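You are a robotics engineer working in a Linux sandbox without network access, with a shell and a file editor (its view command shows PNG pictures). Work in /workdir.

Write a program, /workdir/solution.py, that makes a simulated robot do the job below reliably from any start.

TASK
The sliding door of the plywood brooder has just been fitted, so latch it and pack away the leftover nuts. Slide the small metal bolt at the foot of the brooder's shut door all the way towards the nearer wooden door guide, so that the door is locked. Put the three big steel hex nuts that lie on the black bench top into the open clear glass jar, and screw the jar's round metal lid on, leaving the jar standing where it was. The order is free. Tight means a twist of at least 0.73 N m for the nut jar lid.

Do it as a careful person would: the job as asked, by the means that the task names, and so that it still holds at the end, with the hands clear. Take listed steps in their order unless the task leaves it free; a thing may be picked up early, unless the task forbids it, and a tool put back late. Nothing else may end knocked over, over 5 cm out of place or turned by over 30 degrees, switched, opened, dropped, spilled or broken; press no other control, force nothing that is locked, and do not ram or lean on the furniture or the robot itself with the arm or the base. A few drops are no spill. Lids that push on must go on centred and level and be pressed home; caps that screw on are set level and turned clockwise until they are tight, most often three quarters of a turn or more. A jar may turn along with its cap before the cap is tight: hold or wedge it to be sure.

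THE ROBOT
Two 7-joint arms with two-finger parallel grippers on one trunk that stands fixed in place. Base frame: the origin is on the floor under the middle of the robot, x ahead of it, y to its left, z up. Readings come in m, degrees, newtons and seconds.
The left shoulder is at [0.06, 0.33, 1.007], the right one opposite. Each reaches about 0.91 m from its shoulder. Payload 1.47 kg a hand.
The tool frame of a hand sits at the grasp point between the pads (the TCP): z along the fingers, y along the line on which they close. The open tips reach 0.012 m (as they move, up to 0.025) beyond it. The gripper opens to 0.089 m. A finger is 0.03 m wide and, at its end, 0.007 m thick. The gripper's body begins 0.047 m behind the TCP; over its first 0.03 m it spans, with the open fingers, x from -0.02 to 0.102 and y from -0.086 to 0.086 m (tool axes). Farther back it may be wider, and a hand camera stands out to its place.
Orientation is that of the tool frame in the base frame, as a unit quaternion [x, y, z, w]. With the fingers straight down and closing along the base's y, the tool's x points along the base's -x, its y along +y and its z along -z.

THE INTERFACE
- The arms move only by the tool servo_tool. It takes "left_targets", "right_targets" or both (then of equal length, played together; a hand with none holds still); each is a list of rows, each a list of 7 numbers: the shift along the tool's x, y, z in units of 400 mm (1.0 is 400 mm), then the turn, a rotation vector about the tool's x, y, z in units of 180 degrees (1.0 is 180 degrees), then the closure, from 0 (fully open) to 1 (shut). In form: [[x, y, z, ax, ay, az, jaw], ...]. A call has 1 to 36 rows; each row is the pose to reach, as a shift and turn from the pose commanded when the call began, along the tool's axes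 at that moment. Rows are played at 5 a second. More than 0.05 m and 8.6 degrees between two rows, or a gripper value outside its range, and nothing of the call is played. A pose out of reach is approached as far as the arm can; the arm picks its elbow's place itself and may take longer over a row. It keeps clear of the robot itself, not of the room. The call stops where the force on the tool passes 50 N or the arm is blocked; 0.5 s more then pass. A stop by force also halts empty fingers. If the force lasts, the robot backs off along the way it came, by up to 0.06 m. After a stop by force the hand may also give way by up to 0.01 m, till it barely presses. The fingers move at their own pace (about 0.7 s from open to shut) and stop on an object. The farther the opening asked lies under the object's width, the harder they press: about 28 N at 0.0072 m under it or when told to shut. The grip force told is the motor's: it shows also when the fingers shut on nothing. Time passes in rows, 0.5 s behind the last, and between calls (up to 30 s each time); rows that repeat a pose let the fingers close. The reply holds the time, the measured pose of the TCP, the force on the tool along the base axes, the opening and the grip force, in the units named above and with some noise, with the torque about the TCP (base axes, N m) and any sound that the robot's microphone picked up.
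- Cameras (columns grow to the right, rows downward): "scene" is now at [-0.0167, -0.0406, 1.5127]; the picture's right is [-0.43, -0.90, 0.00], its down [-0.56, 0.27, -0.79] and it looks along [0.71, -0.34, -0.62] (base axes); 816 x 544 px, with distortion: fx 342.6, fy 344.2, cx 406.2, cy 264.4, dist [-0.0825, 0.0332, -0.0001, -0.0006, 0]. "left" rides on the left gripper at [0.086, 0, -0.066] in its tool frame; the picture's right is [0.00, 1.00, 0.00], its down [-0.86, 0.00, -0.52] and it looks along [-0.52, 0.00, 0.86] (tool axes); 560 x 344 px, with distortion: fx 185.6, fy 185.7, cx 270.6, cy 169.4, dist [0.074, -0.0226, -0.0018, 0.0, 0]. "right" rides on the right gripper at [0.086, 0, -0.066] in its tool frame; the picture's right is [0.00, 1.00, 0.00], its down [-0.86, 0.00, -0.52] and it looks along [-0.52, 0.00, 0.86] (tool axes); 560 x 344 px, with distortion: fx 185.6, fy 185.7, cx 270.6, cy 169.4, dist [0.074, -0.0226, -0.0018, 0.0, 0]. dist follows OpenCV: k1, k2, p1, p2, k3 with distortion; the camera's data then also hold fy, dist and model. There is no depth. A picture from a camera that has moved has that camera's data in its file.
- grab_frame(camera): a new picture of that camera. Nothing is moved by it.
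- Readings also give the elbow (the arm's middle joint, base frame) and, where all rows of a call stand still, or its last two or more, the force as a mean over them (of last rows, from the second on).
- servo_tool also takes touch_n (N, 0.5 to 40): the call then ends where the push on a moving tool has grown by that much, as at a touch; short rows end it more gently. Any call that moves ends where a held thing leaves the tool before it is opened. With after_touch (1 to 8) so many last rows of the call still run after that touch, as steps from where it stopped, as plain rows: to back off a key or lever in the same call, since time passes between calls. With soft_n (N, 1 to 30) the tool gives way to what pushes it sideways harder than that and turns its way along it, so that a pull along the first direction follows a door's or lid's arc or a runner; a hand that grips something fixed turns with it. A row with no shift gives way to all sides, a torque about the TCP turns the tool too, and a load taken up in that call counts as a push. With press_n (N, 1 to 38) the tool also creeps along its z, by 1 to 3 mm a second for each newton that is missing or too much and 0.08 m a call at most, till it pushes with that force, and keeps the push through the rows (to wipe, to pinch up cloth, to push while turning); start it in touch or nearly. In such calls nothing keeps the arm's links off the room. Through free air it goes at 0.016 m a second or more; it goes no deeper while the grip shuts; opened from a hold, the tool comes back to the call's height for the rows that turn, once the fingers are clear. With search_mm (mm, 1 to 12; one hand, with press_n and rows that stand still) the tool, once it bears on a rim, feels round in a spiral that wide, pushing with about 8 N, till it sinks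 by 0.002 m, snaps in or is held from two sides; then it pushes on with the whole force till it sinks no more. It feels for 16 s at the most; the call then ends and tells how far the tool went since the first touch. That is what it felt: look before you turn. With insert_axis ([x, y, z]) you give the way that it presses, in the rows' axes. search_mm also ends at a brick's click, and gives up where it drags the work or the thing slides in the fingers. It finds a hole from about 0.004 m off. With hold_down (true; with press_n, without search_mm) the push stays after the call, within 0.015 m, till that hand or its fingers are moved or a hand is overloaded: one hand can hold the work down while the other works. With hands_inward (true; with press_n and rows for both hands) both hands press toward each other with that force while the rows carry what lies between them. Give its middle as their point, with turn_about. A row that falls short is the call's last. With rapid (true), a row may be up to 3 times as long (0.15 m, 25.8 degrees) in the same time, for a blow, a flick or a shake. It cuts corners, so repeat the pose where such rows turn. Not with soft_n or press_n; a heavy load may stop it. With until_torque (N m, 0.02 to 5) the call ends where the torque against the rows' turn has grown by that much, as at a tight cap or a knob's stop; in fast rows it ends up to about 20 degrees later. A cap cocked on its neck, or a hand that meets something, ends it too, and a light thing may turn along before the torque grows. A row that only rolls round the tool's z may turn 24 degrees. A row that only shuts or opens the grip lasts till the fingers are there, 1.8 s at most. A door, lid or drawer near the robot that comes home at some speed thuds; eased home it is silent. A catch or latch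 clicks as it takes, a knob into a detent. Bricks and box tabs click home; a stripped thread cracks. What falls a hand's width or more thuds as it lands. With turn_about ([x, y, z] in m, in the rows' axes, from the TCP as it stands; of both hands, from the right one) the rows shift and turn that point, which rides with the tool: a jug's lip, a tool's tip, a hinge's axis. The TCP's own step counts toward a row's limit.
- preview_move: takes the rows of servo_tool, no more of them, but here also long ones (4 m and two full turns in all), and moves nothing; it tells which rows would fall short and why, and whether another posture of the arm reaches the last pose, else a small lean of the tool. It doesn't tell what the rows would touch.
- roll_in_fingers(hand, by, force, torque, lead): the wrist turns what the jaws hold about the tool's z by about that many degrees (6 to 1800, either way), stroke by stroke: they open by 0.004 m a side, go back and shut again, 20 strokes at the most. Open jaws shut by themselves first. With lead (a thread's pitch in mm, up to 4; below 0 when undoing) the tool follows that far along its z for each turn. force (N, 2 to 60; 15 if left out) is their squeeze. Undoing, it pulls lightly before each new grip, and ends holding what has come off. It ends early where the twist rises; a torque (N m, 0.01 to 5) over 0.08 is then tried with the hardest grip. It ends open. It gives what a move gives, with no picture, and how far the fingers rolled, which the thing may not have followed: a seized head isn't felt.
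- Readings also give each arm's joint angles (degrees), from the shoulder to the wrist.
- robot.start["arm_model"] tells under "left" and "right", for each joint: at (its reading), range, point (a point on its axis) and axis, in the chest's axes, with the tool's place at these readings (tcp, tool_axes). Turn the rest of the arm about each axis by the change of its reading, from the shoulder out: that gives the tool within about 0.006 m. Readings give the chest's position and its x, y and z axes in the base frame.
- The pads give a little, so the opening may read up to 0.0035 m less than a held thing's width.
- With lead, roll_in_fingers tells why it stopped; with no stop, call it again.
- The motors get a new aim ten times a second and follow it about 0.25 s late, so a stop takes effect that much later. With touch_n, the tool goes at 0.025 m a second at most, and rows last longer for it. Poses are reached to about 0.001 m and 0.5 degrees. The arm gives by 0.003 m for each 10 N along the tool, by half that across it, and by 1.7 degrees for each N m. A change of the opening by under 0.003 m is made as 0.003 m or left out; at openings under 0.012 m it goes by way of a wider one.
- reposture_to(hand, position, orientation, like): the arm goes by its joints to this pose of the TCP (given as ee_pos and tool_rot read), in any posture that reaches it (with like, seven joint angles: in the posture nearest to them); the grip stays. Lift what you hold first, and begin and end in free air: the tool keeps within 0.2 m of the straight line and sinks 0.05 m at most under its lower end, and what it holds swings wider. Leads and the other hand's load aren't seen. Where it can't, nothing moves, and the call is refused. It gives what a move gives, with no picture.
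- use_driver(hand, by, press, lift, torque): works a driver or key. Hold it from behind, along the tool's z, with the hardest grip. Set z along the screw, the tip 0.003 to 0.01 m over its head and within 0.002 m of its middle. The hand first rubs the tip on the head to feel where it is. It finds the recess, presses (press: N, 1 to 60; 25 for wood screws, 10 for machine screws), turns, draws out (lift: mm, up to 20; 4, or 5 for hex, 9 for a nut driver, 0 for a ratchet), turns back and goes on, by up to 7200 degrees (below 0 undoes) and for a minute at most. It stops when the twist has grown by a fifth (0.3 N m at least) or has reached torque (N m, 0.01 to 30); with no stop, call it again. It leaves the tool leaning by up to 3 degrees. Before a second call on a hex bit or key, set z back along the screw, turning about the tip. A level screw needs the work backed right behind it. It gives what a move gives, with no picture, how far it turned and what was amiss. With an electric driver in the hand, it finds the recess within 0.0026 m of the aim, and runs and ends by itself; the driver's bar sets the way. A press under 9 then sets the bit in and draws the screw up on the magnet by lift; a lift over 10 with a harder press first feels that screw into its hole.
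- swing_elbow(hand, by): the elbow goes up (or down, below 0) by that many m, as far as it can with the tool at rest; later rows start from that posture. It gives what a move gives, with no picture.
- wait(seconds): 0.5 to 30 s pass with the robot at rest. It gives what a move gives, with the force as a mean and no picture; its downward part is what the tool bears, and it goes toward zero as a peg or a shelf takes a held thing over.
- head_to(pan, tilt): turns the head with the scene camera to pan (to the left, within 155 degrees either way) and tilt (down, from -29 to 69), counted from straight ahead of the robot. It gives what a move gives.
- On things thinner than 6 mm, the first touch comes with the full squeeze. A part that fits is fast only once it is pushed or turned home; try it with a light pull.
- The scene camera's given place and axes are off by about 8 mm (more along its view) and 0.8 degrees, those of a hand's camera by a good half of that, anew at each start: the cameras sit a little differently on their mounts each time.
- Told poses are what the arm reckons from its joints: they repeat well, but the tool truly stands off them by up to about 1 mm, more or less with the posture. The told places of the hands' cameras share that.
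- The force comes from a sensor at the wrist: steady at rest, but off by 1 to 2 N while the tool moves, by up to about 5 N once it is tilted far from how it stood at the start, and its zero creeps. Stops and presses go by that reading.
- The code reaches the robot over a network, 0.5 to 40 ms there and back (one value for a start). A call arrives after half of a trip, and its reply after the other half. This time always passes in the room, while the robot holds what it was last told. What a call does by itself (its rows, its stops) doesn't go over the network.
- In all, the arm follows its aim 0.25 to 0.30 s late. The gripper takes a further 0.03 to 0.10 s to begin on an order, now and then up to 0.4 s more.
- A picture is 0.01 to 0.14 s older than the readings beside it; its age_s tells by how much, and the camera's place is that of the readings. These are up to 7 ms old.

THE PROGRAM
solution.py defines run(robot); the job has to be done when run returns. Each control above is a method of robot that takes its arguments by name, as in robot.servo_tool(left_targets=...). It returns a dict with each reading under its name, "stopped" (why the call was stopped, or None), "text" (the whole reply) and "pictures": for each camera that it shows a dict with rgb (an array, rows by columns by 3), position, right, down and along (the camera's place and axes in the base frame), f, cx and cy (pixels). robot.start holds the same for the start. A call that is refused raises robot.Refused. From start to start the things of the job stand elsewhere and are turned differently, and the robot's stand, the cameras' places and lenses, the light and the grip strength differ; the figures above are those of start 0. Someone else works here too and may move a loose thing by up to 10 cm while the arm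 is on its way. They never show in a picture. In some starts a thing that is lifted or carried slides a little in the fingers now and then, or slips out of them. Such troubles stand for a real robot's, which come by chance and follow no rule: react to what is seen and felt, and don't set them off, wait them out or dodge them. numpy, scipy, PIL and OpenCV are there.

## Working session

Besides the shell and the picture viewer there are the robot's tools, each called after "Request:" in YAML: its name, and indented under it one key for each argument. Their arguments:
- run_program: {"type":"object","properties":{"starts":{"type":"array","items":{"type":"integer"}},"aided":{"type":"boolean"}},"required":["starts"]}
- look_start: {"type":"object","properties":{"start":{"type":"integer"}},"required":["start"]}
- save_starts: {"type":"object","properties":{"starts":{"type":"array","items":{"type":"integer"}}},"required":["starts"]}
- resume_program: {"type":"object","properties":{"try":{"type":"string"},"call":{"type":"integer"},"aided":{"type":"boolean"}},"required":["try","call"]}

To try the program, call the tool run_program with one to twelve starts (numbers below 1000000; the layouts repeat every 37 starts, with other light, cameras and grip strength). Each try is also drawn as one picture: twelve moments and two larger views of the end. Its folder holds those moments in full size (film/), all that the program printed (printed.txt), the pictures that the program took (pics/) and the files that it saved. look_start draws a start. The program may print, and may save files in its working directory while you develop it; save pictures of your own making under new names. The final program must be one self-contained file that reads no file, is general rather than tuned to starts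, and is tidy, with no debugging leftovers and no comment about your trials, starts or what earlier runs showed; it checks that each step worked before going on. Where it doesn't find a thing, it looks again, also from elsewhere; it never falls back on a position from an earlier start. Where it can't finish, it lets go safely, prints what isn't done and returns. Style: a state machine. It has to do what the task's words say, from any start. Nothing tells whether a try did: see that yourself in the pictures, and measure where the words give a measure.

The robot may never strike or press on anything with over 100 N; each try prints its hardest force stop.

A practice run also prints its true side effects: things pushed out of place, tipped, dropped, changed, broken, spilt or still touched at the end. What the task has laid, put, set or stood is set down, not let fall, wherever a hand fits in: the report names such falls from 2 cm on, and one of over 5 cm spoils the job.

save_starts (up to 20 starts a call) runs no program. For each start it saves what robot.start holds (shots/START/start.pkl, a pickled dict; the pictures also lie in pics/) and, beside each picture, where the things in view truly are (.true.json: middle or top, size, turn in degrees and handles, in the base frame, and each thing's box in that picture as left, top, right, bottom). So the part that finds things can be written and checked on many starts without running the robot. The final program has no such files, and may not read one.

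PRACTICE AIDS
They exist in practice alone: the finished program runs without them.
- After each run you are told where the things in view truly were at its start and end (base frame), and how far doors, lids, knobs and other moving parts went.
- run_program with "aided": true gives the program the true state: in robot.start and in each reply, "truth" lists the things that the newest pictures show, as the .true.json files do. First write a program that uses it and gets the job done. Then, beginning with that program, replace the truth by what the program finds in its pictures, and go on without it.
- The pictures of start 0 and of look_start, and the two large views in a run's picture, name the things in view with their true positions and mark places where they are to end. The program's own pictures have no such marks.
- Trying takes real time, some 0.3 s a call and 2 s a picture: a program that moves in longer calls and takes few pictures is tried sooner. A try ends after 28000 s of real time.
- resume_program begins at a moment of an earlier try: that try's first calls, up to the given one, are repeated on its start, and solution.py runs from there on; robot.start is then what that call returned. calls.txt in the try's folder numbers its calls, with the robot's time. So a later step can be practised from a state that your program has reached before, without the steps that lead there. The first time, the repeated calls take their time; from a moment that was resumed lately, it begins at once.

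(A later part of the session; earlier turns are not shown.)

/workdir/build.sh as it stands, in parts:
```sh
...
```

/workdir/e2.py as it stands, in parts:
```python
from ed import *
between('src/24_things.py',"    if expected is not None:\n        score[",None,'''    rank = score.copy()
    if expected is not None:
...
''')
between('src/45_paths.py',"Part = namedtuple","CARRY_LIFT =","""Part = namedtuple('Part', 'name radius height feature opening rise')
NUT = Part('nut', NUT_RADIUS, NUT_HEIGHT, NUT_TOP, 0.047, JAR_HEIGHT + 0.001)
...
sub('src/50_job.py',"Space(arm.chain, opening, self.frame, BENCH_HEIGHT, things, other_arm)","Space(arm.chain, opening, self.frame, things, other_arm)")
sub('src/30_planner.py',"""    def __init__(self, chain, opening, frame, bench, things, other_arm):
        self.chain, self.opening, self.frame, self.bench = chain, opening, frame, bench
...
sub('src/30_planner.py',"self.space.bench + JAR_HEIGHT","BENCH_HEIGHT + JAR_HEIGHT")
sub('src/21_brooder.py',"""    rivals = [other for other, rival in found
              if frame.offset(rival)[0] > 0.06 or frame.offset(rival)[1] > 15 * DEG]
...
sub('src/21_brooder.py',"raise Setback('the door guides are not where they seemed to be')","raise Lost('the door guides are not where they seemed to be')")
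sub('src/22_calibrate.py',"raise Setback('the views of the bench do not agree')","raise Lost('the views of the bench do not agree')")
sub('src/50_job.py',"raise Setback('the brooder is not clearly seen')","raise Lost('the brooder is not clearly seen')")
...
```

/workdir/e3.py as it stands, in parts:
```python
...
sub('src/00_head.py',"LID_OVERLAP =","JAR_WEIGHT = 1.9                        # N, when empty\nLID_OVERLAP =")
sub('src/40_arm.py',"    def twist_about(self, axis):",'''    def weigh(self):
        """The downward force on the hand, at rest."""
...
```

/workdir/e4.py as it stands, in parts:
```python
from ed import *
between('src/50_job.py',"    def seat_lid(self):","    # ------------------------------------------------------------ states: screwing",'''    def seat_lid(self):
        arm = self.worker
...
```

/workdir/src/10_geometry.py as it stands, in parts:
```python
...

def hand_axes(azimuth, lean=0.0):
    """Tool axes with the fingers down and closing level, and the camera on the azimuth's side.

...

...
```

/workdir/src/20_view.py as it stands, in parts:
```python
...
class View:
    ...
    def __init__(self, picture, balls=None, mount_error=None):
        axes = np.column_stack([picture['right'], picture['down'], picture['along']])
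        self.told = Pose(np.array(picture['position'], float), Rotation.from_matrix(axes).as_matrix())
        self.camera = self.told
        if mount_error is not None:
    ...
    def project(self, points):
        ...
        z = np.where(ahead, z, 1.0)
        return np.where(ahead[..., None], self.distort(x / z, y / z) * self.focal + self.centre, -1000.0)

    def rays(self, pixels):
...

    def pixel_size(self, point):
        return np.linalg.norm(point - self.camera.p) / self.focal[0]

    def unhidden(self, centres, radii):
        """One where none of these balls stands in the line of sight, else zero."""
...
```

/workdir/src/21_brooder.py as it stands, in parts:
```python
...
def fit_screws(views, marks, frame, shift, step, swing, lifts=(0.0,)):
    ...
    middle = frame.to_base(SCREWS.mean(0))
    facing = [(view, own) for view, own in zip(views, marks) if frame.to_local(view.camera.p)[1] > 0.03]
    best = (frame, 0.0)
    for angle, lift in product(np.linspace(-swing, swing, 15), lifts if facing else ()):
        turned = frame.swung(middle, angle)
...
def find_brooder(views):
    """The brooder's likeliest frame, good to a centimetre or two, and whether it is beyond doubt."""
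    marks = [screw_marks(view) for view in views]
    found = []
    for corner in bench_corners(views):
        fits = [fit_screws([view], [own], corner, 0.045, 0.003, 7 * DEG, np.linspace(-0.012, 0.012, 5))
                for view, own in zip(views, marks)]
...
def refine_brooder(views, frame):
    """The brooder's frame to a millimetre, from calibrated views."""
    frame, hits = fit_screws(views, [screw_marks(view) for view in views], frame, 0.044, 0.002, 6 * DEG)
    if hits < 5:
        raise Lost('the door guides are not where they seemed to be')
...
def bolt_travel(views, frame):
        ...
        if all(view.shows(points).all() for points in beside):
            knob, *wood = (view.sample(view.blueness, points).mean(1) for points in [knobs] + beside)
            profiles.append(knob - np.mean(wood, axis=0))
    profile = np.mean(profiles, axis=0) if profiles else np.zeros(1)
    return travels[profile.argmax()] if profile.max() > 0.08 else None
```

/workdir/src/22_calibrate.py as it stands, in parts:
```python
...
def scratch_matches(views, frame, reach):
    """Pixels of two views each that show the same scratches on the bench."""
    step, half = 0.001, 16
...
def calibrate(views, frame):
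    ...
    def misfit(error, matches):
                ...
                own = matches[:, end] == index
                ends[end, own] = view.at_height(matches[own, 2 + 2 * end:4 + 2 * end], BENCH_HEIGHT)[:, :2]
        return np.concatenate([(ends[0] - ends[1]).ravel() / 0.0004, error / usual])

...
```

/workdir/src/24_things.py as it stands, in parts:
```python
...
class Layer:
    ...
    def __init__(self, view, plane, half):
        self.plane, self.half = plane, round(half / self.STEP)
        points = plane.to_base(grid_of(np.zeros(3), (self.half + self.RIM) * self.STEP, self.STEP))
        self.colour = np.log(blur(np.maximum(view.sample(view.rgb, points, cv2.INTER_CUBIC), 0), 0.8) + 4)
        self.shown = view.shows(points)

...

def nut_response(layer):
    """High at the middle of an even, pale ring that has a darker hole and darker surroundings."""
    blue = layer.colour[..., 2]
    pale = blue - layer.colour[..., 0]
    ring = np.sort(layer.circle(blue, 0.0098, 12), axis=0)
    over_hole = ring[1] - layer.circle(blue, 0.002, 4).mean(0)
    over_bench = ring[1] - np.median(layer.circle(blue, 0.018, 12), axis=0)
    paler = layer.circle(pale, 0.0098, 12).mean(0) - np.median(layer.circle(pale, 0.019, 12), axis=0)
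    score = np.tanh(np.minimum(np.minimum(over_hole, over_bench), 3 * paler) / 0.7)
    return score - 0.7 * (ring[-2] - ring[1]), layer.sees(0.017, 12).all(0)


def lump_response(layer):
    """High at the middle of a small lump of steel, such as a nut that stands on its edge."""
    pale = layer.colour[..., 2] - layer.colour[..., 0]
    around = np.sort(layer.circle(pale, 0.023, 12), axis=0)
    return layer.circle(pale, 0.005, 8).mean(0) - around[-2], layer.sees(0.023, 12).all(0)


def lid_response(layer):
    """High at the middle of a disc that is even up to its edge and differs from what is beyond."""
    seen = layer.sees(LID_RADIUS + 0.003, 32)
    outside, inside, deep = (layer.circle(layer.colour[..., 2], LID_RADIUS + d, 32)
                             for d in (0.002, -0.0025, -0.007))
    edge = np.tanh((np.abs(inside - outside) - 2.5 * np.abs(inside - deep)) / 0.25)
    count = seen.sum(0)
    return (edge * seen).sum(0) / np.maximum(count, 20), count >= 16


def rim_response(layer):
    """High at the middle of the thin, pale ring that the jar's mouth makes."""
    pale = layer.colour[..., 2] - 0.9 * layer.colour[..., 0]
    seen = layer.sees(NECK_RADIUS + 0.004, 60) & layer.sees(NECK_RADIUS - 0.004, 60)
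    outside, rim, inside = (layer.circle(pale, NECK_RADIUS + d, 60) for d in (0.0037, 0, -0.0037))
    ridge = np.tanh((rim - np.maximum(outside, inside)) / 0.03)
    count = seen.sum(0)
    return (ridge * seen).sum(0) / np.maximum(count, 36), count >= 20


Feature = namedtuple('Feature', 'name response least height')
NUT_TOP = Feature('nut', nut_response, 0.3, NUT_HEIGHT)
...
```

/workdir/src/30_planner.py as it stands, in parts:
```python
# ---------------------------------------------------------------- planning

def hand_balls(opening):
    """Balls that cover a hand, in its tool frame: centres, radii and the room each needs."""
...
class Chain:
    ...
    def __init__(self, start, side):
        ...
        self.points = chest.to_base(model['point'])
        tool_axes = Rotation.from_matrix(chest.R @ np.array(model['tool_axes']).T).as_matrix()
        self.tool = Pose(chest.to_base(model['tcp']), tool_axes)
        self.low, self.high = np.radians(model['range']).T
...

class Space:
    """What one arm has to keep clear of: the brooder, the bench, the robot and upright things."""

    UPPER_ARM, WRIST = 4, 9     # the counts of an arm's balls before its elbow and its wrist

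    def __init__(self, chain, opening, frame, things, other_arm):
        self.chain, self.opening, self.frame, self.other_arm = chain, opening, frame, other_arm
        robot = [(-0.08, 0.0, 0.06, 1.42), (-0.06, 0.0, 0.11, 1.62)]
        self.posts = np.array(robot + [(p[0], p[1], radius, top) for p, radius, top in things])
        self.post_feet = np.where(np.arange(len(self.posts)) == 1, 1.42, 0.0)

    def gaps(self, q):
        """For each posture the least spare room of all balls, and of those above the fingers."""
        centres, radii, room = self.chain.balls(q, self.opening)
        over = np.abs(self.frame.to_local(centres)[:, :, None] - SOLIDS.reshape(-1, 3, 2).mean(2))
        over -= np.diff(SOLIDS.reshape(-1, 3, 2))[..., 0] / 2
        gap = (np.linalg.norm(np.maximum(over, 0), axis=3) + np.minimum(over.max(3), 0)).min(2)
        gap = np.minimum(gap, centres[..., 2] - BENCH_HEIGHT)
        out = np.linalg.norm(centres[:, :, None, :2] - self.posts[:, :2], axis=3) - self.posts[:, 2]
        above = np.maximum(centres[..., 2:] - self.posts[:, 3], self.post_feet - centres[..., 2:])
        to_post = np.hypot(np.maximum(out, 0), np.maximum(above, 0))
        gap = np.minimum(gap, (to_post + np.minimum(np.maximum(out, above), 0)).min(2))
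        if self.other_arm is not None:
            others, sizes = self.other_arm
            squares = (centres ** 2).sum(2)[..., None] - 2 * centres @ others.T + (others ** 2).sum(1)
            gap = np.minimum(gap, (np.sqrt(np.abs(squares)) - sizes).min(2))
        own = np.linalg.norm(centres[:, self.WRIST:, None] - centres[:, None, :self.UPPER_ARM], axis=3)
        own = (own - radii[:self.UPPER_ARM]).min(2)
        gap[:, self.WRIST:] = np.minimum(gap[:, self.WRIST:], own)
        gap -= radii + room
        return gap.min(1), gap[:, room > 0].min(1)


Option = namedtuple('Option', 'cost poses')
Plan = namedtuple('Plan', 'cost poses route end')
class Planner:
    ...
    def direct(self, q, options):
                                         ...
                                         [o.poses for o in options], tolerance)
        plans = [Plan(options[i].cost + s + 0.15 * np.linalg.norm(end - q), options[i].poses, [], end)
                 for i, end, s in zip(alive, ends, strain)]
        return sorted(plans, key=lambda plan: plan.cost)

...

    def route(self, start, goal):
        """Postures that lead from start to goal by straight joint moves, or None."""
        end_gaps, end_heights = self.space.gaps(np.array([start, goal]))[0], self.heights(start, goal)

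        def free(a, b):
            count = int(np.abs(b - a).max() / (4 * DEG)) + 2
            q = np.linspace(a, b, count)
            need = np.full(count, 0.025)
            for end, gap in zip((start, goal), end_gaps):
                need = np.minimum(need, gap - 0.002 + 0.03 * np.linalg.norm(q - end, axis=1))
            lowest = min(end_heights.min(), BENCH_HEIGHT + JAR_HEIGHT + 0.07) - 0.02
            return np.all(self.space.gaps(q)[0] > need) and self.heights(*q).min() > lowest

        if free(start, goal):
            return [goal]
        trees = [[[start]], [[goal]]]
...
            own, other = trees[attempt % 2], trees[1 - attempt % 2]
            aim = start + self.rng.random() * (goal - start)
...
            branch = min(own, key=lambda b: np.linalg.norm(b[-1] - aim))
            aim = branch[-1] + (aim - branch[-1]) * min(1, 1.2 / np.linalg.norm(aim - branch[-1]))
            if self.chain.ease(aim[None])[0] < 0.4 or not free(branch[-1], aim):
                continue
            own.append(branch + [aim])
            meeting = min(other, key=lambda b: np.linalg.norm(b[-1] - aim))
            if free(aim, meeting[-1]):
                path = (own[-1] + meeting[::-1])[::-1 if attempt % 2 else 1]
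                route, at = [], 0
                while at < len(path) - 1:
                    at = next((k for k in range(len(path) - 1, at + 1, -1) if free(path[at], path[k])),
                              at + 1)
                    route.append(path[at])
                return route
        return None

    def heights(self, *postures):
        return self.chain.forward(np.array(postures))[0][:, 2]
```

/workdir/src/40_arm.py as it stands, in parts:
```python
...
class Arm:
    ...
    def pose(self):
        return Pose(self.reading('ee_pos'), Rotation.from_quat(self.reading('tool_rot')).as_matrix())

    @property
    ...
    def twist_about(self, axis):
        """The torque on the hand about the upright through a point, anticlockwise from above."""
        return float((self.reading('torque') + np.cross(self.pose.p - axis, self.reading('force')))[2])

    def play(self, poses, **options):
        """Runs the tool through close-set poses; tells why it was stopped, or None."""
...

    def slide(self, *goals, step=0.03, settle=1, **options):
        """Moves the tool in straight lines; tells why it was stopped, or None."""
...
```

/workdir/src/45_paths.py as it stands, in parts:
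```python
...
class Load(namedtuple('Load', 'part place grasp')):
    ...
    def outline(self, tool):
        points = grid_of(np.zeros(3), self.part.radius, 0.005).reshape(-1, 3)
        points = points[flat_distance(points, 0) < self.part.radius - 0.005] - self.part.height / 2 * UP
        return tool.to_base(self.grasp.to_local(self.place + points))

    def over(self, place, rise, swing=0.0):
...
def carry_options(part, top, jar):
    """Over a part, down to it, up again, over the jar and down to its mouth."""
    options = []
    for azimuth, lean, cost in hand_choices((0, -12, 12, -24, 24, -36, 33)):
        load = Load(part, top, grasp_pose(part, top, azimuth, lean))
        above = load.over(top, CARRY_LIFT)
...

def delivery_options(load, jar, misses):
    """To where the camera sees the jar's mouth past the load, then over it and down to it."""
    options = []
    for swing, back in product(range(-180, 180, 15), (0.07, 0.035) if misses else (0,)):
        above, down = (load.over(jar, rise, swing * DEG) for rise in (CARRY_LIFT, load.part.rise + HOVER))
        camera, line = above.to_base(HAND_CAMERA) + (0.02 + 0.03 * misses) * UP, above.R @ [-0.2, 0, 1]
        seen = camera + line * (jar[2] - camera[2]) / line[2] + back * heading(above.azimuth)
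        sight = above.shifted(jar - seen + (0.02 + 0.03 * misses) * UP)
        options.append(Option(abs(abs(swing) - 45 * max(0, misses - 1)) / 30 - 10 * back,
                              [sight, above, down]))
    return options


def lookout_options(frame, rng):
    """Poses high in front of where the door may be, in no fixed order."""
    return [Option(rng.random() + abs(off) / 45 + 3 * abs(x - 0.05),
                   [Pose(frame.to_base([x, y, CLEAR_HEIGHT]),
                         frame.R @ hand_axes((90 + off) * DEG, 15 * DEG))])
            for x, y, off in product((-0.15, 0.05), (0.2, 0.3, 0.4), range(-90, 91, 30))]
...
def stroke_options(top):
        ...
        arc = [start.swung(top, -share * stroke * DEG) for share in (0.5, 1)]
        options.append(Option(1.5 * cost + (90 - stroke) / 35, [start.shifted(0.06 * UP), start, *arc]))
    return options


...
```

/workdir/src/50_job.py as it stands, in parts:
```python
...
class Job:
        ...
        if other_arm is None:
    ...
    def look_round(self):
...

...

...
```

```bash
cd /workdir && rm -rf src_bak_ctx7 && cp -r src src_bak_ctx7 && python3 - <<'E'
from ed import *
f='src/20_view.py'
sub(f,"""        self.told = Pose(np.array(picture['position'], float), Rotation.from_matrix(axes).as_matrix())
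""","""        self.told = Pose(np.array(picture['position'], float), squared_up(axes))
""")
sub(f,"""        return np.where(ahead[..., None], self.distort(x / z, y / z) * self.focal + self.centre, -1000.0)
""","""        pixels = self.distort(x / z, y / z) * self.focal + self.centre
        return np.where(ahead[..., None], pixels, -1000.0)
""")
sub('src/10_geometry.py',"def hand_axes(",'''def squared_up(axes):
    """The true rotation matrix nearest to three rounded axes."""
    return Rotation.from_matrix(axes).as_matrix()


def hand_axes(''')
f='src/21_brooder.py'
sub(f,"""    facing = [(view, own) for view, own in zip(views, marks) if frame.to_local(view.camera.p)[1] > 0.03]
""","""    facing = [(view, own) for view, own in zip(views, marks)
              if frame.to_local(view.camera.p)[1] > 0.03]
""")
sub(f,"The brooder's likeliest frame, good to a centimetre or two, and whether it is beyond doubt.","The brooder's likeliest frame, to a centimetre or two, and whether it is beyond doubt.")
sub(f,"""    found = []
    for corner""","""    lifts = np.linspace(-0.012, 0.012, 5)
    found = []
    for corner""")
sub(f,"7 * DEG, np.linspace(-0.012, 0.012, 5))","7 * DEG, lifts)")
sub(f,"""    frame, hits = fit_screws(views, [screw_marks(view) for view in views], frame, 0.044, 0.002, 6 * DEG)
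""","""    marks = [screw_marks(view) for view in views]
    frame, hits = fit_screws(views, marks, frame, 0.044, 0.002, 6 * DEG)
""")
sub(f,"""            knob, *wood = (view.sample(view.blueness, points).mean(1) for points in [knobs] + beside)
            profiles.append(knob - np.mean(wood, axis=0))
""","""            wood = view.sample(view.blueness, np.hstack(beside)).mean(1)
            profiles.append(view.sample(view.blueness, knobs).mean(1) - wood)
""")
f='src/22_calibrate.py'
sub(f,"""                ends[end, own] = view.at_height(matches[own, 2 + 2 * end:4 + 2 * end], BENCH_HEIGHT)[:, :2]
""","""                pixels = matches[own, 2 + 2 * end:4 + 2 * end]
                ends[end, own] = view.at_height(pixels, BENCH_HEIGHT)[:, :2]
""")
sub(f,'"""Pixels of two views each that show the same scratches on the bench."""','"""Rows of two views\' numbers and a pixel of each, which show the same scratch on the bench."""')
f='src/24_things.py'
sub(f,"""        self.plane, self.half = plane, round(half / self.STEP)
""","""        self.half = round(half / self.STEP)
""")
sub(f,"""        self.colour = np.log(blur(np.maximum(view.sample(view.rgb, points, cv2.INTER_CUBIC), 0), 0.8) + 4)
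""","""        rgb = np.maximum(view.sample(view.rgb, points, cv2.INTER_CUBIC), 0)
        colour = np.log(blur(rgb, 0.8) + 4)
        self.red, self.blue = colour[..., 0], colour[..., 2]
""")
between(f,"def nut_response(","Feature = namedtuple",'''def nut_response(layer):
    """High at the middle of an even, pale ring that has a darker hole and darker surroundings."""
    ring = np.sort(layer.circle(layer.blue, 0.0098, 12), axis=0)
    over_hole = ring[1] - layer.circle(layer.blue, 0.002, 4).mean(0)
    over_bench = ring[1] - np.median(layer.circle(layer.blue, 0.018, 12), axis=0)
    own, around = (layer.circle(layer.blue - layer.red, radius, 12) for radius in (0.0098, 0.019))
    paler = own.mean(0) - np.median(around, axis=0)
    score = np.tanh(np.minimum(np.minimum(over_hole, over_bench), 3 * paler) / 0.7)
    return score - 0.7 * (ring[-2] - ring[1]), layer.sees(0.017, 12).all(0)


def lump_response(layer):
    """High at the middle of a small lump of steel, such as a nut that stands on its edge."""
    pale = layer.blue - layer.red
    around = np.sort(layer.circle(pale, 0.023, 12), axis=0)
    return layer.circle(pale, 0.005, 8).mean(0) - around[-2], layer.sees(0.023, 12).all(0)


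def lid_response(layer):
    """High at the middle of a disc that is even up to its edge and differs from what is beyond."""
    seen = layer.sees(LID_RADIUS + 0.003, 32)
    outside, inside, deep = (layer.circle(layer.blue, LID_RADIUS + d, 32)
                             for d in (0.002, -0.0025, -0.007))
    edge = np.tanh((np.abs(inside - outside) - 2.5 * np.abs(inside - deep)) / 0.25)
    count = seen.sum(0)
    return (edge * seen).sum(0) / np.maximum(count, 20), count >= 16


def rim_response(layer):
    """High at the middle of the thin, pale ring that the jar's mouth makes."""
    pale = layer.blue - 0.9 * layer.red
    seen = layer.sees(NECK_RADIUS + 0.004, 60) & layer.sees(NECK_RADIUS - 0.004, 60)
    outside, rim, inside = (layer.circle(pale, NECK_RADIUS + d, 60) for d in (0.0037, 0, -0.0037))
    ridge = np.tanh((rim - np.maximum(outside, inside)) / 0.03)
    count = seen.sum(0)
    return (ridge * seen).sum(0) / np.maximum(count, 36), count >= 20


# A response gives a score for each cell and tells where it can judge; least is the score to reach.
''')

f='src/30_planner.py'
sub(f,"""        tool_axes = Rotation.from_matrix(chest.R @ np.array(model['tool_axes']).T).as_matrix()
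""","""        tool_axes = squared_up(chest.R @ np.array(model['tool_axes']).T)
""")
between(f,"class Space:","Option = namedtuple",'''class Space:
    """What one arm has to keep clear of: the brooder, the bench, the robot and the loose things."""

    UPPER_ARM, WRIST = 4, 9     # the counts of an arm's balls before its elbow and its wrist
    TRUNK = [(-0.08, 0.0, 0.06, 0.0, 1.42), (-0.06, 0.0, 0.11, 1.42, 1.62)]

    def __init__(self, chain, opening, frame, things, other_arm):
        """Things are pairs of a top's middle and a radius; other_arm is balls, as Arm gives them."""
        self.chain, self.opening, self.frame, self.other_arm = chain, opening, frame, other_arm
        self.posts = np.array(self.TRUNK + [(x, y, radius, 0.0, z) for (x, y, z), radius in things])

    def to_solids(self, points):
        low, high = SOLIDS[:, 0::2], SOLIDS[:, 1::2]
        local = self.frame.to_local(points)[..., None, :]
        return outside_by(np.maximum(local - high, low - local)).min(-1)

    def to_posts(self, points):
        _, _, radius, foot, top = self.posts.T
        beside = np.linalg.norm(points[..., None, :2] - self.posts[:, :2], axis=-1) - radius
        beyond = np.maximum(points[..., 2:] - top, foot - points[..., 2:])
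        return outside_by(np.stack([beside, beyond], -1)).min(-1)

    def gaps(self, q):
        """For each posture the least spare room of all balls, and of those above the fingers."""
        centres, radii, room = self.chain.balls(q, self.opening)
        gap = np.min([self.to_solids(centres), self.to_posts(centres), centres[..., 2] - BENCH_HEIGHT,
                      to_balls(centres, *self.other_arm)], axis=0)
        to_own = to_balls(centres, centres[:, :self.UPPER_ARM], radii[:self.UPPER_ARM])
        gap[:, self.WRIST:] = np.minimum(gap, to_own)[:, self.WRIST:]
        gap -= radii + room
        return gap.min(1), gap[:, room > 0].min(1)


''')
sub(f,"class Space:",'''def outside_by(overhangs):
    """The distance to a solid, from how far a point is outside it along each of its axes."""
    return np.linalg.norm(np.maximum(overhangs, 0), axis=-1) + np.minimum(overhangs.max(-1), 0)


def to_balls(points, centres, radii):
    """The distance from each point to the nearest of these balls."""
    squares = ((points ** 2).sum(-1)[..., None] + (centres ** 2).sum(-1)[..., None, :]
               - 2 * points @ centres.swapaxes(-1, -2))
    return (np.sqrt(np.abs(squares)) - radii).min(-1)


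class Space:''')
sub(f,"""        plans = [Plan(options[i].cost + s + 0.15 * np.linalg.norm(end - q), options[i].poses, [], end)
""","""        plans = [Plan(options[i].cost + s + 0.15 * np.linalg.norm(end - q),
                      options[i].poses, [], end)
""")
between(f,"    def route(self, start, goal):",None,'''    def route(self, start, goal):
        """Postures that lead from start to goal by straight joint moves, or None."""
        ends = np.array([start, goal])
        end_gaps = self.space.gaps(ends)[0]
        lowest = min(*self.heights(ends), BENCH_HEIGHT + JAR_HEIGHT + 0.07) - 0.02

        def free(a, b):
            q = np.linspace(a, b, int(np.abs(b - a).max() / (4 * DEG)) + 2)
            near_ends = end_gaps - 0.002 + 0.03 * np.linalg.norm(q[:, None] - ends, axis=2)
            need = np.minimum(0.025, near_ends.min(1))
            return np.all(self.space.gaps(q)[0] > need) and self.heights(q).min() > lowest

        path = [start, goal] if free(start, goal) else self.explore(start, goal, free)
        if path is None:
            return None
        route, at = [], 0
        while at < len(path) - 1:
            short_cuts = (k for k in range(len(path) - 1, at + 1, -1) if free(path[at], path[k]))
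            at = next(short_cuts, at + 1)
            route.append(path[at])
        return route

    def explore(self, start, goal, free):
        """Grows a random tree of postures from each end until they meet; the path, or None."""
        trees = [[[start]], [[goal]]]
        low, high = self.chain.low + 20 * DEG, self.chain.high - 20 * DEG
        for attempt in range(1000):
            own, other = trees[attempt % 2], trees[1 - attempt % 2]
            aim = start + self.rng.random() * (goal - start)
            aim = np.clip(aim + self.rng.normal(0, 0.35 + attempt / 600, 7), low, high)
            branch = min(own, key=lambda b: np.linalg.norm(b[-1] - aim))
            aim = branch[-1] + (aim - branch[-1]) * min(1, 1.2 / np.linalg.norm(aim - branch[-1]))
            if self.chain.ease(aim[None])[0] > 0.4 and free(branch[-1], aim):
                own.append(branch + [aim])
                meeting = min(other, key=lambda b: np.linalg.norm(b[-1] - aim))
                if free(aim, meeting[-1]):
                    return (own[-1] + meeting[::-1])[::-1 if attempt % 2 else 1]
        return None

    def heights(self, q):
        return self.chain.forward(q)[0][:, 2]
''')
sub(f,"# ---------------------------------------------------------------- planning","\n\n# ---------------------------------------------------------------- planning")
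p='src/24_things.py'; s=open(p).read().rstrip('\n')+'\n'; open(p,'w').write(s)
p='src/10_geometry.py'; s=open(p).read().rstrip('\n')+'\n'; open(p,'w').write(s)

f='src/40_arm.py'
sub(f,"""        return Pose(self.reading('ee_pos'), Rotation.from_quat(self.reading('tool_rot')).as_matrix())
""","""        axes = Rotation.from_quat(self.reading('tool_rot')).as_matrix()
        return Pose(self.reading('ee_pos'), axes)
""")
sub(f,"""        return float((self.reading('torque') + np.cross(self.pose.p - axis, self.reading('force')))[2])
""","""        torque = self.reading('torque') + np.cross(self.pose.p - axis, self.reading('force'))
        return float(torque[2])
""")
between(f,"    def play(self","    def slide(",'''    def row_for(self, goal):
        """The row of servo_tool that leads from the present pose to a goal."""
        now = self.pose
        shift, spin = now.to_local(goal.p) / 0.4, rotvec(now.R.T @ goal.R) / np.pi
        return [*shift.tolist(), *spin.tolist(), self.closure]

    def play(self, poses, **options):
        """Runs the tool through close-set poses; tells why it was stopped, or None."""
        for first in range(0, len(poses), 36):
            rows = {f'{self.side}_targets': [self.row_for(pose) for pose in poses[first:first + 36]]}
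            stopped = self.rig.call('servo_tool', **rows, **options)['stopped']
            if stopped:
                return stopped
        return None

''')
f='src/45_paths.py'
sub(f,"""        points = grid_of(np.zeros(3), self.part.radius, 0.005).reshape(-1, 3)
        points = points[flat_distance(points, 0) < self.part.radius - 0.005] - self.part.height / 2 * UP
        return tool.to_base(self.grasp.to_local(self.place + points))
""",'''        """Points that fill the part, with the tool at this pose."""
        middle = self.place - self.part.height / 2 * UP
        points = grid_of(middle, self.part.radius, 0.005).reshape(-1, 3)
        inside = flat_distance(points, middle) < self.part.radius - 0.005
        return tool.to_base(self.grasp.to_local(points[inside]))
''')
between(f,"def delivery_options(","def lookout_options(",'''def delivery_options(load, jar, misses):
    """To where the camera sees the jar's mouth past the load, then over it and down to it.

    Each time that the jar was missed, the camera looks from higher up and from another side.
    """
    options = []
    higher = (0.02 + 0.03 * misses) * UP
    for swing, back in product(range(-180, 180, 15), (0.07, 0.035) if misses else (0,)):
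        above = load.over(jar, CARRY_LIFT, swing * DEG)
        down = load.over(jar, load.part.rise + HOVER, swing * DEG)
        camera, line = above.to_base(HAND_CAMERA) + higher, above.R @ [-0.2, 0, 1]
        seen = camera + line * (jar[2] - camera[2]) / line[2] + back * heading(above.azimuth)
        options.append(Option(abs(abs(swing) - 45 * max(0, misses - 1)) / 30 - 10 * back,
                              [above.shifted(jar - seen + higher), above, down]))
    return options


''')
sub(f,"""    options = []
    for (azimuth, cost), tilt in product(((90, 0), (0, 0.5), (180, 0.5), (270, 1)), (27, 20, 34, 42)):
""","""    sides = ((90, 0), (0, 0.5), (180, 0.5), (270, 1))
    options = []
    for (azimuth, cost), tilt in product(sides, (27, 20, 34, 42)):
""")
sub(f,"""        options.append(Option(1.5 * cost + (90 - stroke) / 35, [start.shifted(0.06 * UP), start, *arc]))
""","""        options.append(Option(1.5 * cost + (90 - stroke) / 35,
                              [start.shifted(0.06 * UP), start, *arc]))
""")
f='src/50_job.py'
between(f,"        things = [(nut, NUT_RADIUS","        if other_arm is None:","""        things = [(nut, NUT_RADIUS + 0.003) for nut in self.nuts]
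        things += [(top, LID_RADIUS + 0.004) for top in (self.lid, self.jar) if top is not None]
        if without is not None:
            things = [(top, radius) for top, radius in things if flat_distance(top, without) > 0.01]
        if self.jar is None:        # then it may stand anywhere on the bench
            things.append((self.frame.to_base(BENCH_MIDDLE) + CAPPED_HEIGHT * UP, 0.2))
""")
sub(f,"Takes new pictures with the hands high above all furniture, facing where the door may be.","Takes new pictures, the hands high above all furniture and facing the likely door.")
sub(f,"""        pan = np.arctan2(y, x) / DEG + (0, 0, 0, 50, -50, 100, -100)[self.setbacks[State.SEARCH] % 7]
        self.rig.call('head_to', pan=float(np.clip(pan, -120, 120)), tilt=42.0)
""","""        aside = (0, 0, 0, 50, -50, 100, -100)[self.setbacks[State.SEARCH] % 7]
        pan = float(np.clip(np.arctan2(y, x) / DEG + aside, -120, 120))
        self.rig.call('head_to', pan=pan, tilt=42.0)
""")
sub(f,"""        _, ready, home, away = self.start_on(arm, latch_options(self.frame, self.travel), 'the bolt',
                                             opening=0.0)
""","""        options = latch_options(self.frame, self.travel)
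        _, ready, home, away = self.start_on(arm, options, 'the bolt', opening=0.0)
""")
between(f,"        arm = self.worker\n        arm.grip(part.opening)","        view = arm.look()","""        arm, name = self.worker, part.feature.name
        arm.grip(part.opening)
        _, grasp, *_ = self.start_on(arm, carry_options(part, top, self.jar), f'the {name}',
                                     opening=part.opening, without=top)
""")
sub(f,"way down to the {part.feature.name}'","way down to the {name}'")
sub(f,"get hold of the {part.feature.name}'","get hold of the {name}'")
sub(f,"""            _, above, _ = self.start_on(arm, delivery_options(arm.load, self.jar, misses), 'the jar',
                                        opening=arm.opening)
""","""            options = delivery_options(arm.load, self.jar, misses)
            _, above, _ = self.start_on(arm, options, 'the jar', opening=arm.opening)
""")
sub(f,"""            strokes = stroke_options(top)
            return bool(planner.direct(self.worker.q, strokes) or planner.postured(self.worker.q, strokes))
""","""            q, strokes = self.worker.q, stroke_options(top)
            return bool(planner.direct(q, strokes) or planner.postured(q, strokes))
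""")
sub(f,"Grips the lid at the beginning of a stroke; returns the twist that the free hand reads.","Grips the lid where a stroke begins; returns the twist that the open hand read.")
sub(f,"Twists slowly while measuring; where the fingers slip first, brisk twists carry further.","Twists slowly while measuring; if the fingers slip first, brisk twists carry further.")
between(f,"            if arm.pose.p[2] < SAFE_HEIGHT - 0.005:","    def put_back(","""            if arm.pose.p[2] < SAFE_HEIGHT - 0.005:
                self.draw_back(arm)
            arm.grip(FULL_OPENING)

    def draw_back(self, arm):
        \"\"\"Loosens a hand, backs it away from the jar or the door if need be, and lifts it.\"\"\"
        if arm.reading('gripper_force') > 8 and arm.opening > 0.005:
            arm.grip(arm.opening + 0.018)
        fingers = arm.pose.R[:, 2]
        level = abs(fingers[2]) < 0.5
        near_door = self.frame is not None and self.frame.to_local(arm.pose.p)[1] < 0.06
        back = arm.pose.shifted(-(0.085 if level else 0.04 if near_door else 0) * fingers)
        arm.slide(back, back.at_height(max(back.p[2], SAFE_HEIGHT)), step=0.015)

""")
E
./build.sh; awk 'length>100{print FILENAME":"FNR": "$0}' src/*.py | sed 's/src\///'; python3 - <<'E'
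import re,ast
s=open('/workdir/solution.py').read()
print('triple blanks',[s[:m.start()].count('\n') for m in re.finditer(r'\n\n\n\n',s)], 'trailing',len(re.findall(r' \n',s)))
t=ast.parse(s); names=set()
for n in ast.walk(t):
    if isinstance(n,(ast.FunctionDef,ast.ClassDef)): names.add(n.name)
    elif isinstance(n,ast.Name) and isinstance(n.ctx,ast.Store): names.add(n.id)
    elif isinstance(n,ast.Attribute) and isinstance(n.ctx,ast.Store): names.add(n.attr)
    elif isinstance(n,ast.alias): names.add(n.asname or n.name)
    elif isinstance(n,ast.arg): names.add(n.arg)
print('once',[n for n in names if len(re.findall(r'\b'+n+r'\b',s))<2])
for fn in ast.walk(t):
    if isinstance(fn,ast.FunctionDef):
        st={n.id for n in ast.walk(fn) if isinstance(n,ast.Name) and isinstance(n.ctx,ast.Store)}|{a.arg for a in fn.args.args}
        ld={n.id for n in ast.walk(fn) if isinstance(n,ast.Name) and isinstance(n.ctx,ast.Load)}
        if st-ld-{'_','self'}: print(fn.name,st-ld)
E
```

```text
1542 solution.py
30_planner.py:115:         """Things are pairs of a top's middle and a radius; other_arm is balls, as Arm gives them."""
30_planner.py:133:         gap = np.min([self.to_solids(centres), self.to_posts(centres), centres[..., 2] - BENCH_HEIGHT,
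40_arm.py:83:             rows = {f'{self.side}_targets': [self.row_for(pose) for pose in poses[first:first + 36]]}
triple blanks [] trailing 0
once ['drop_nut', 'fetch_nut', 'tighten_lid', 'pixel_size', 'search', 'hold_jar', 'screw_lid', 'recover', 'release_jar', 'look_round', 'seat_lid', 'make_room', 'finish', 'fetch_lid', 'latch']
```

```bash
cd /workdir && python3 - <<'E'
from ed import *
between('src/20_view.py',"    def pixel_size(","    def unhidden(","")
f='src/30_planner.py'
sub(f,"Things are pairs of a top's middle and a radius; other_arm is balls, as Arm gives them.","Each thing is the middle of its top and its radius; the other arm is its balls.")
sub(f,"""        gap = np.min([self.to_solids(centres), self.to_posts(centres), centres[..., 2] - BENCH_HEIGHT,
                      to_balls(centres, *self.other_arm)], axis=0)
""","""        gap = np.min([self.to_solids(centres), self.to_posts(centres),
                      to_balls(centres, *self.other_arm), centres[..., 2] - BENCH_HEIGHT], axis=0)
""")
sub(f,"""    TRUNK = [(-0.08, 0.0, 0.06, 0.0, 1.42), (-0.06, 0.0, 0.11, 1.42, 1.62)]
""","""    TRUNK = [(-0.08, 0.0, 0.06, 0.0, 1.42),     # upright posts: x, y, radius, foot and top
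             (-0.06, 0.0, 0.11, 1.42, 1.62)]
""")
sub('src/40_arm.py',"""            rows = {f'{self.side}_targets': [self.row_for(pose) for pose in poses[first:first + 36]]}
            stopped = self.rig.call('servo_tool', **rows, **options)['stopped']
            if stopped:
                return stopped
""","""            rows = [self.row_for(pose) for pose in poses[first:first + 36]]
            reply = self.rig.call('servo_tool', **{f'{self.side}_targets': rows}, **options)
            if reply['stopped']:
                return reply['stopped']
""")
E
./build.sh; cat > t29.py <<'E'
from lib import *
import glob
old={}; exec(''.join(open(f).read() for f in sorted(glob.glob('src_bak_ctx7/*.py'))),old)
st=load_start(2); F=true_frame(2); ch=Chain(st,'left'); rng=np.random.default_rng(0)
q=np.radians(st['left_joint angles'])+rng.normal(0,0.6,(3000,7)); c,r,_=Chain(st,'right').balls(np.radians(st['right_joint angles'])[None],0.08)
T=[(F.to_base([0,0.23,0.983]),0.04),(F.to_base([0.1,0.13,0.893]),0.018)]
a=Space(ch,0.05,F,T,(c[0],r)).gaps(q); b=old['Space'](ch,0.05,F,[(p,x,p[2]) for p,x in T],(c[0],r)).gaps(q)
print(np.abs(a[0]-b[0]).max(),np.abs(a[1]-b[1]).max(),(a[0]<0).mean())
E
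python3 t29.py; time python3 kin.py "range(37)" None 5 | grep "FAIL\|x[0-9]"
```

```text
1540 solution.py
4.359013150434521e-14 4.359013150434521e-14 0.312
real	3m18.069s
user	6m15.430s
sys	0m6.762s
```

```bash
cd /workdir && cat > exp/spin.py <<'E'

_rel = Job.release_jar
def rel(self):
    nxt = _rel(self); arm, top = self.worker, self.jar
    _, start, _, end = self.start_on(arm, stroke_options(top), 'turn the lid', without=top)
    arm.feel(start.shifted(-0.002 * UP), 5); arm.grip(0.058); b = arm.pose
    arm.play([b.swung(top, -a * DEG) for a in range(0, 50, 4)]); self.let_go()
    return nxt
Job.release_jar = rel
E
./build.sh exp/hook.py exp/spin.py
```

```text
1612 solution.py
```

Request:
run_program:
  starts: [14]
  aided: true

```text
start 14: the program ran to its end; ended at 310 s after 147 calls; force stops 0; side effects: none; picture: runs/034_start14/film.png
truly, at the start (base frame, m): brooder door bolt middle [0.622, 0.34, 0.916], slid to 0.022 (shut 0.0, open 0.022); m-sixteen hex nut middle [0.48, 0.418, 0.886], turned -90.0 degrees; nut jar middle [0.39, 0.338, 0.931], turned -90.0 degrees; m-sixteen hex nut middle [0.48, 0.498, 0.886], turned -90.0 degrees; m-sixteen hex nut middle [0.49, 0.288, 0.886], turned -90.0 degrees; nut jar lid middle [0.39, 0.478, 0.886], turned -90.0 degrees; brooder door middle [0.642, 0.409, 1.038], slid to -0.0 (shut 0.0, open 0.25)
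truly, at the end (base frame, m): brooder door bolt middle [0.622, 0.318, 0.916], slid to -0.0 (shut 0.0, open 0.022); m-sixteen hex nut middle [0.373, 0.337, 0.899], turned -156.0 degrees; nut jar middle [0.389, 0.339, 0.931], turned -139.0 degrees; m-sixteen hex nut middle [0.404, 0.34, 0.903], turned -8.0 degrees; m-sixteen hex nut middle [0.403, 0.33, 0.89], turned -141.0 degrees; nut jar lid middle [0.389, 0.339, 0.981], turned -37.0 degrees; brooder door middle [0.642, 0.409, 1.038], slid to -0.0 (shut 0.0, open 0.25); vice jaw middle [0.279, 0.608, 0.821], slid to 0.096 (shut 0.0, open 0.1)
truly, parts that move: brooder door bolt slides from 0 (shut) to 22 (open) mm: 22 at the start, -0 to 22 on the way, -0 at the end; brooder door slides from 0 (shut) to 250 (open) mm: -0 at the start, -0 to -0 on the way, -0 at the end; vice jaw slides from 0 (shut) to 100 (open) mm: 96 at the start, 96 to 96 on the way, 96 at the end; vice handle turns from 0 (shut) to 4500 (open) degrees: 4320 at the start, 4320 to 4320 on the way, 4320 at the end
Done: door latched, nuts in the jar, lid tightened to 0.96 N m.
```

```bash
cd /workdir && ./build.sh; grep -n "truth\|pickle\|open(\|trial\|earlier\|TODO" solution.py; awk 'length>100' solution.py | wc -l; grep -n "print(" solution.py; md5sum solution.py
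```

```text
1540 solution.py
0
1117:                print(f'{state.name}: {setback}')
1120:        print('Not done: ' + '; '.join(undone) + '.' if undone else
ca99ee1778ae0459e0fe49a99cf4cbe7  solution.py
```

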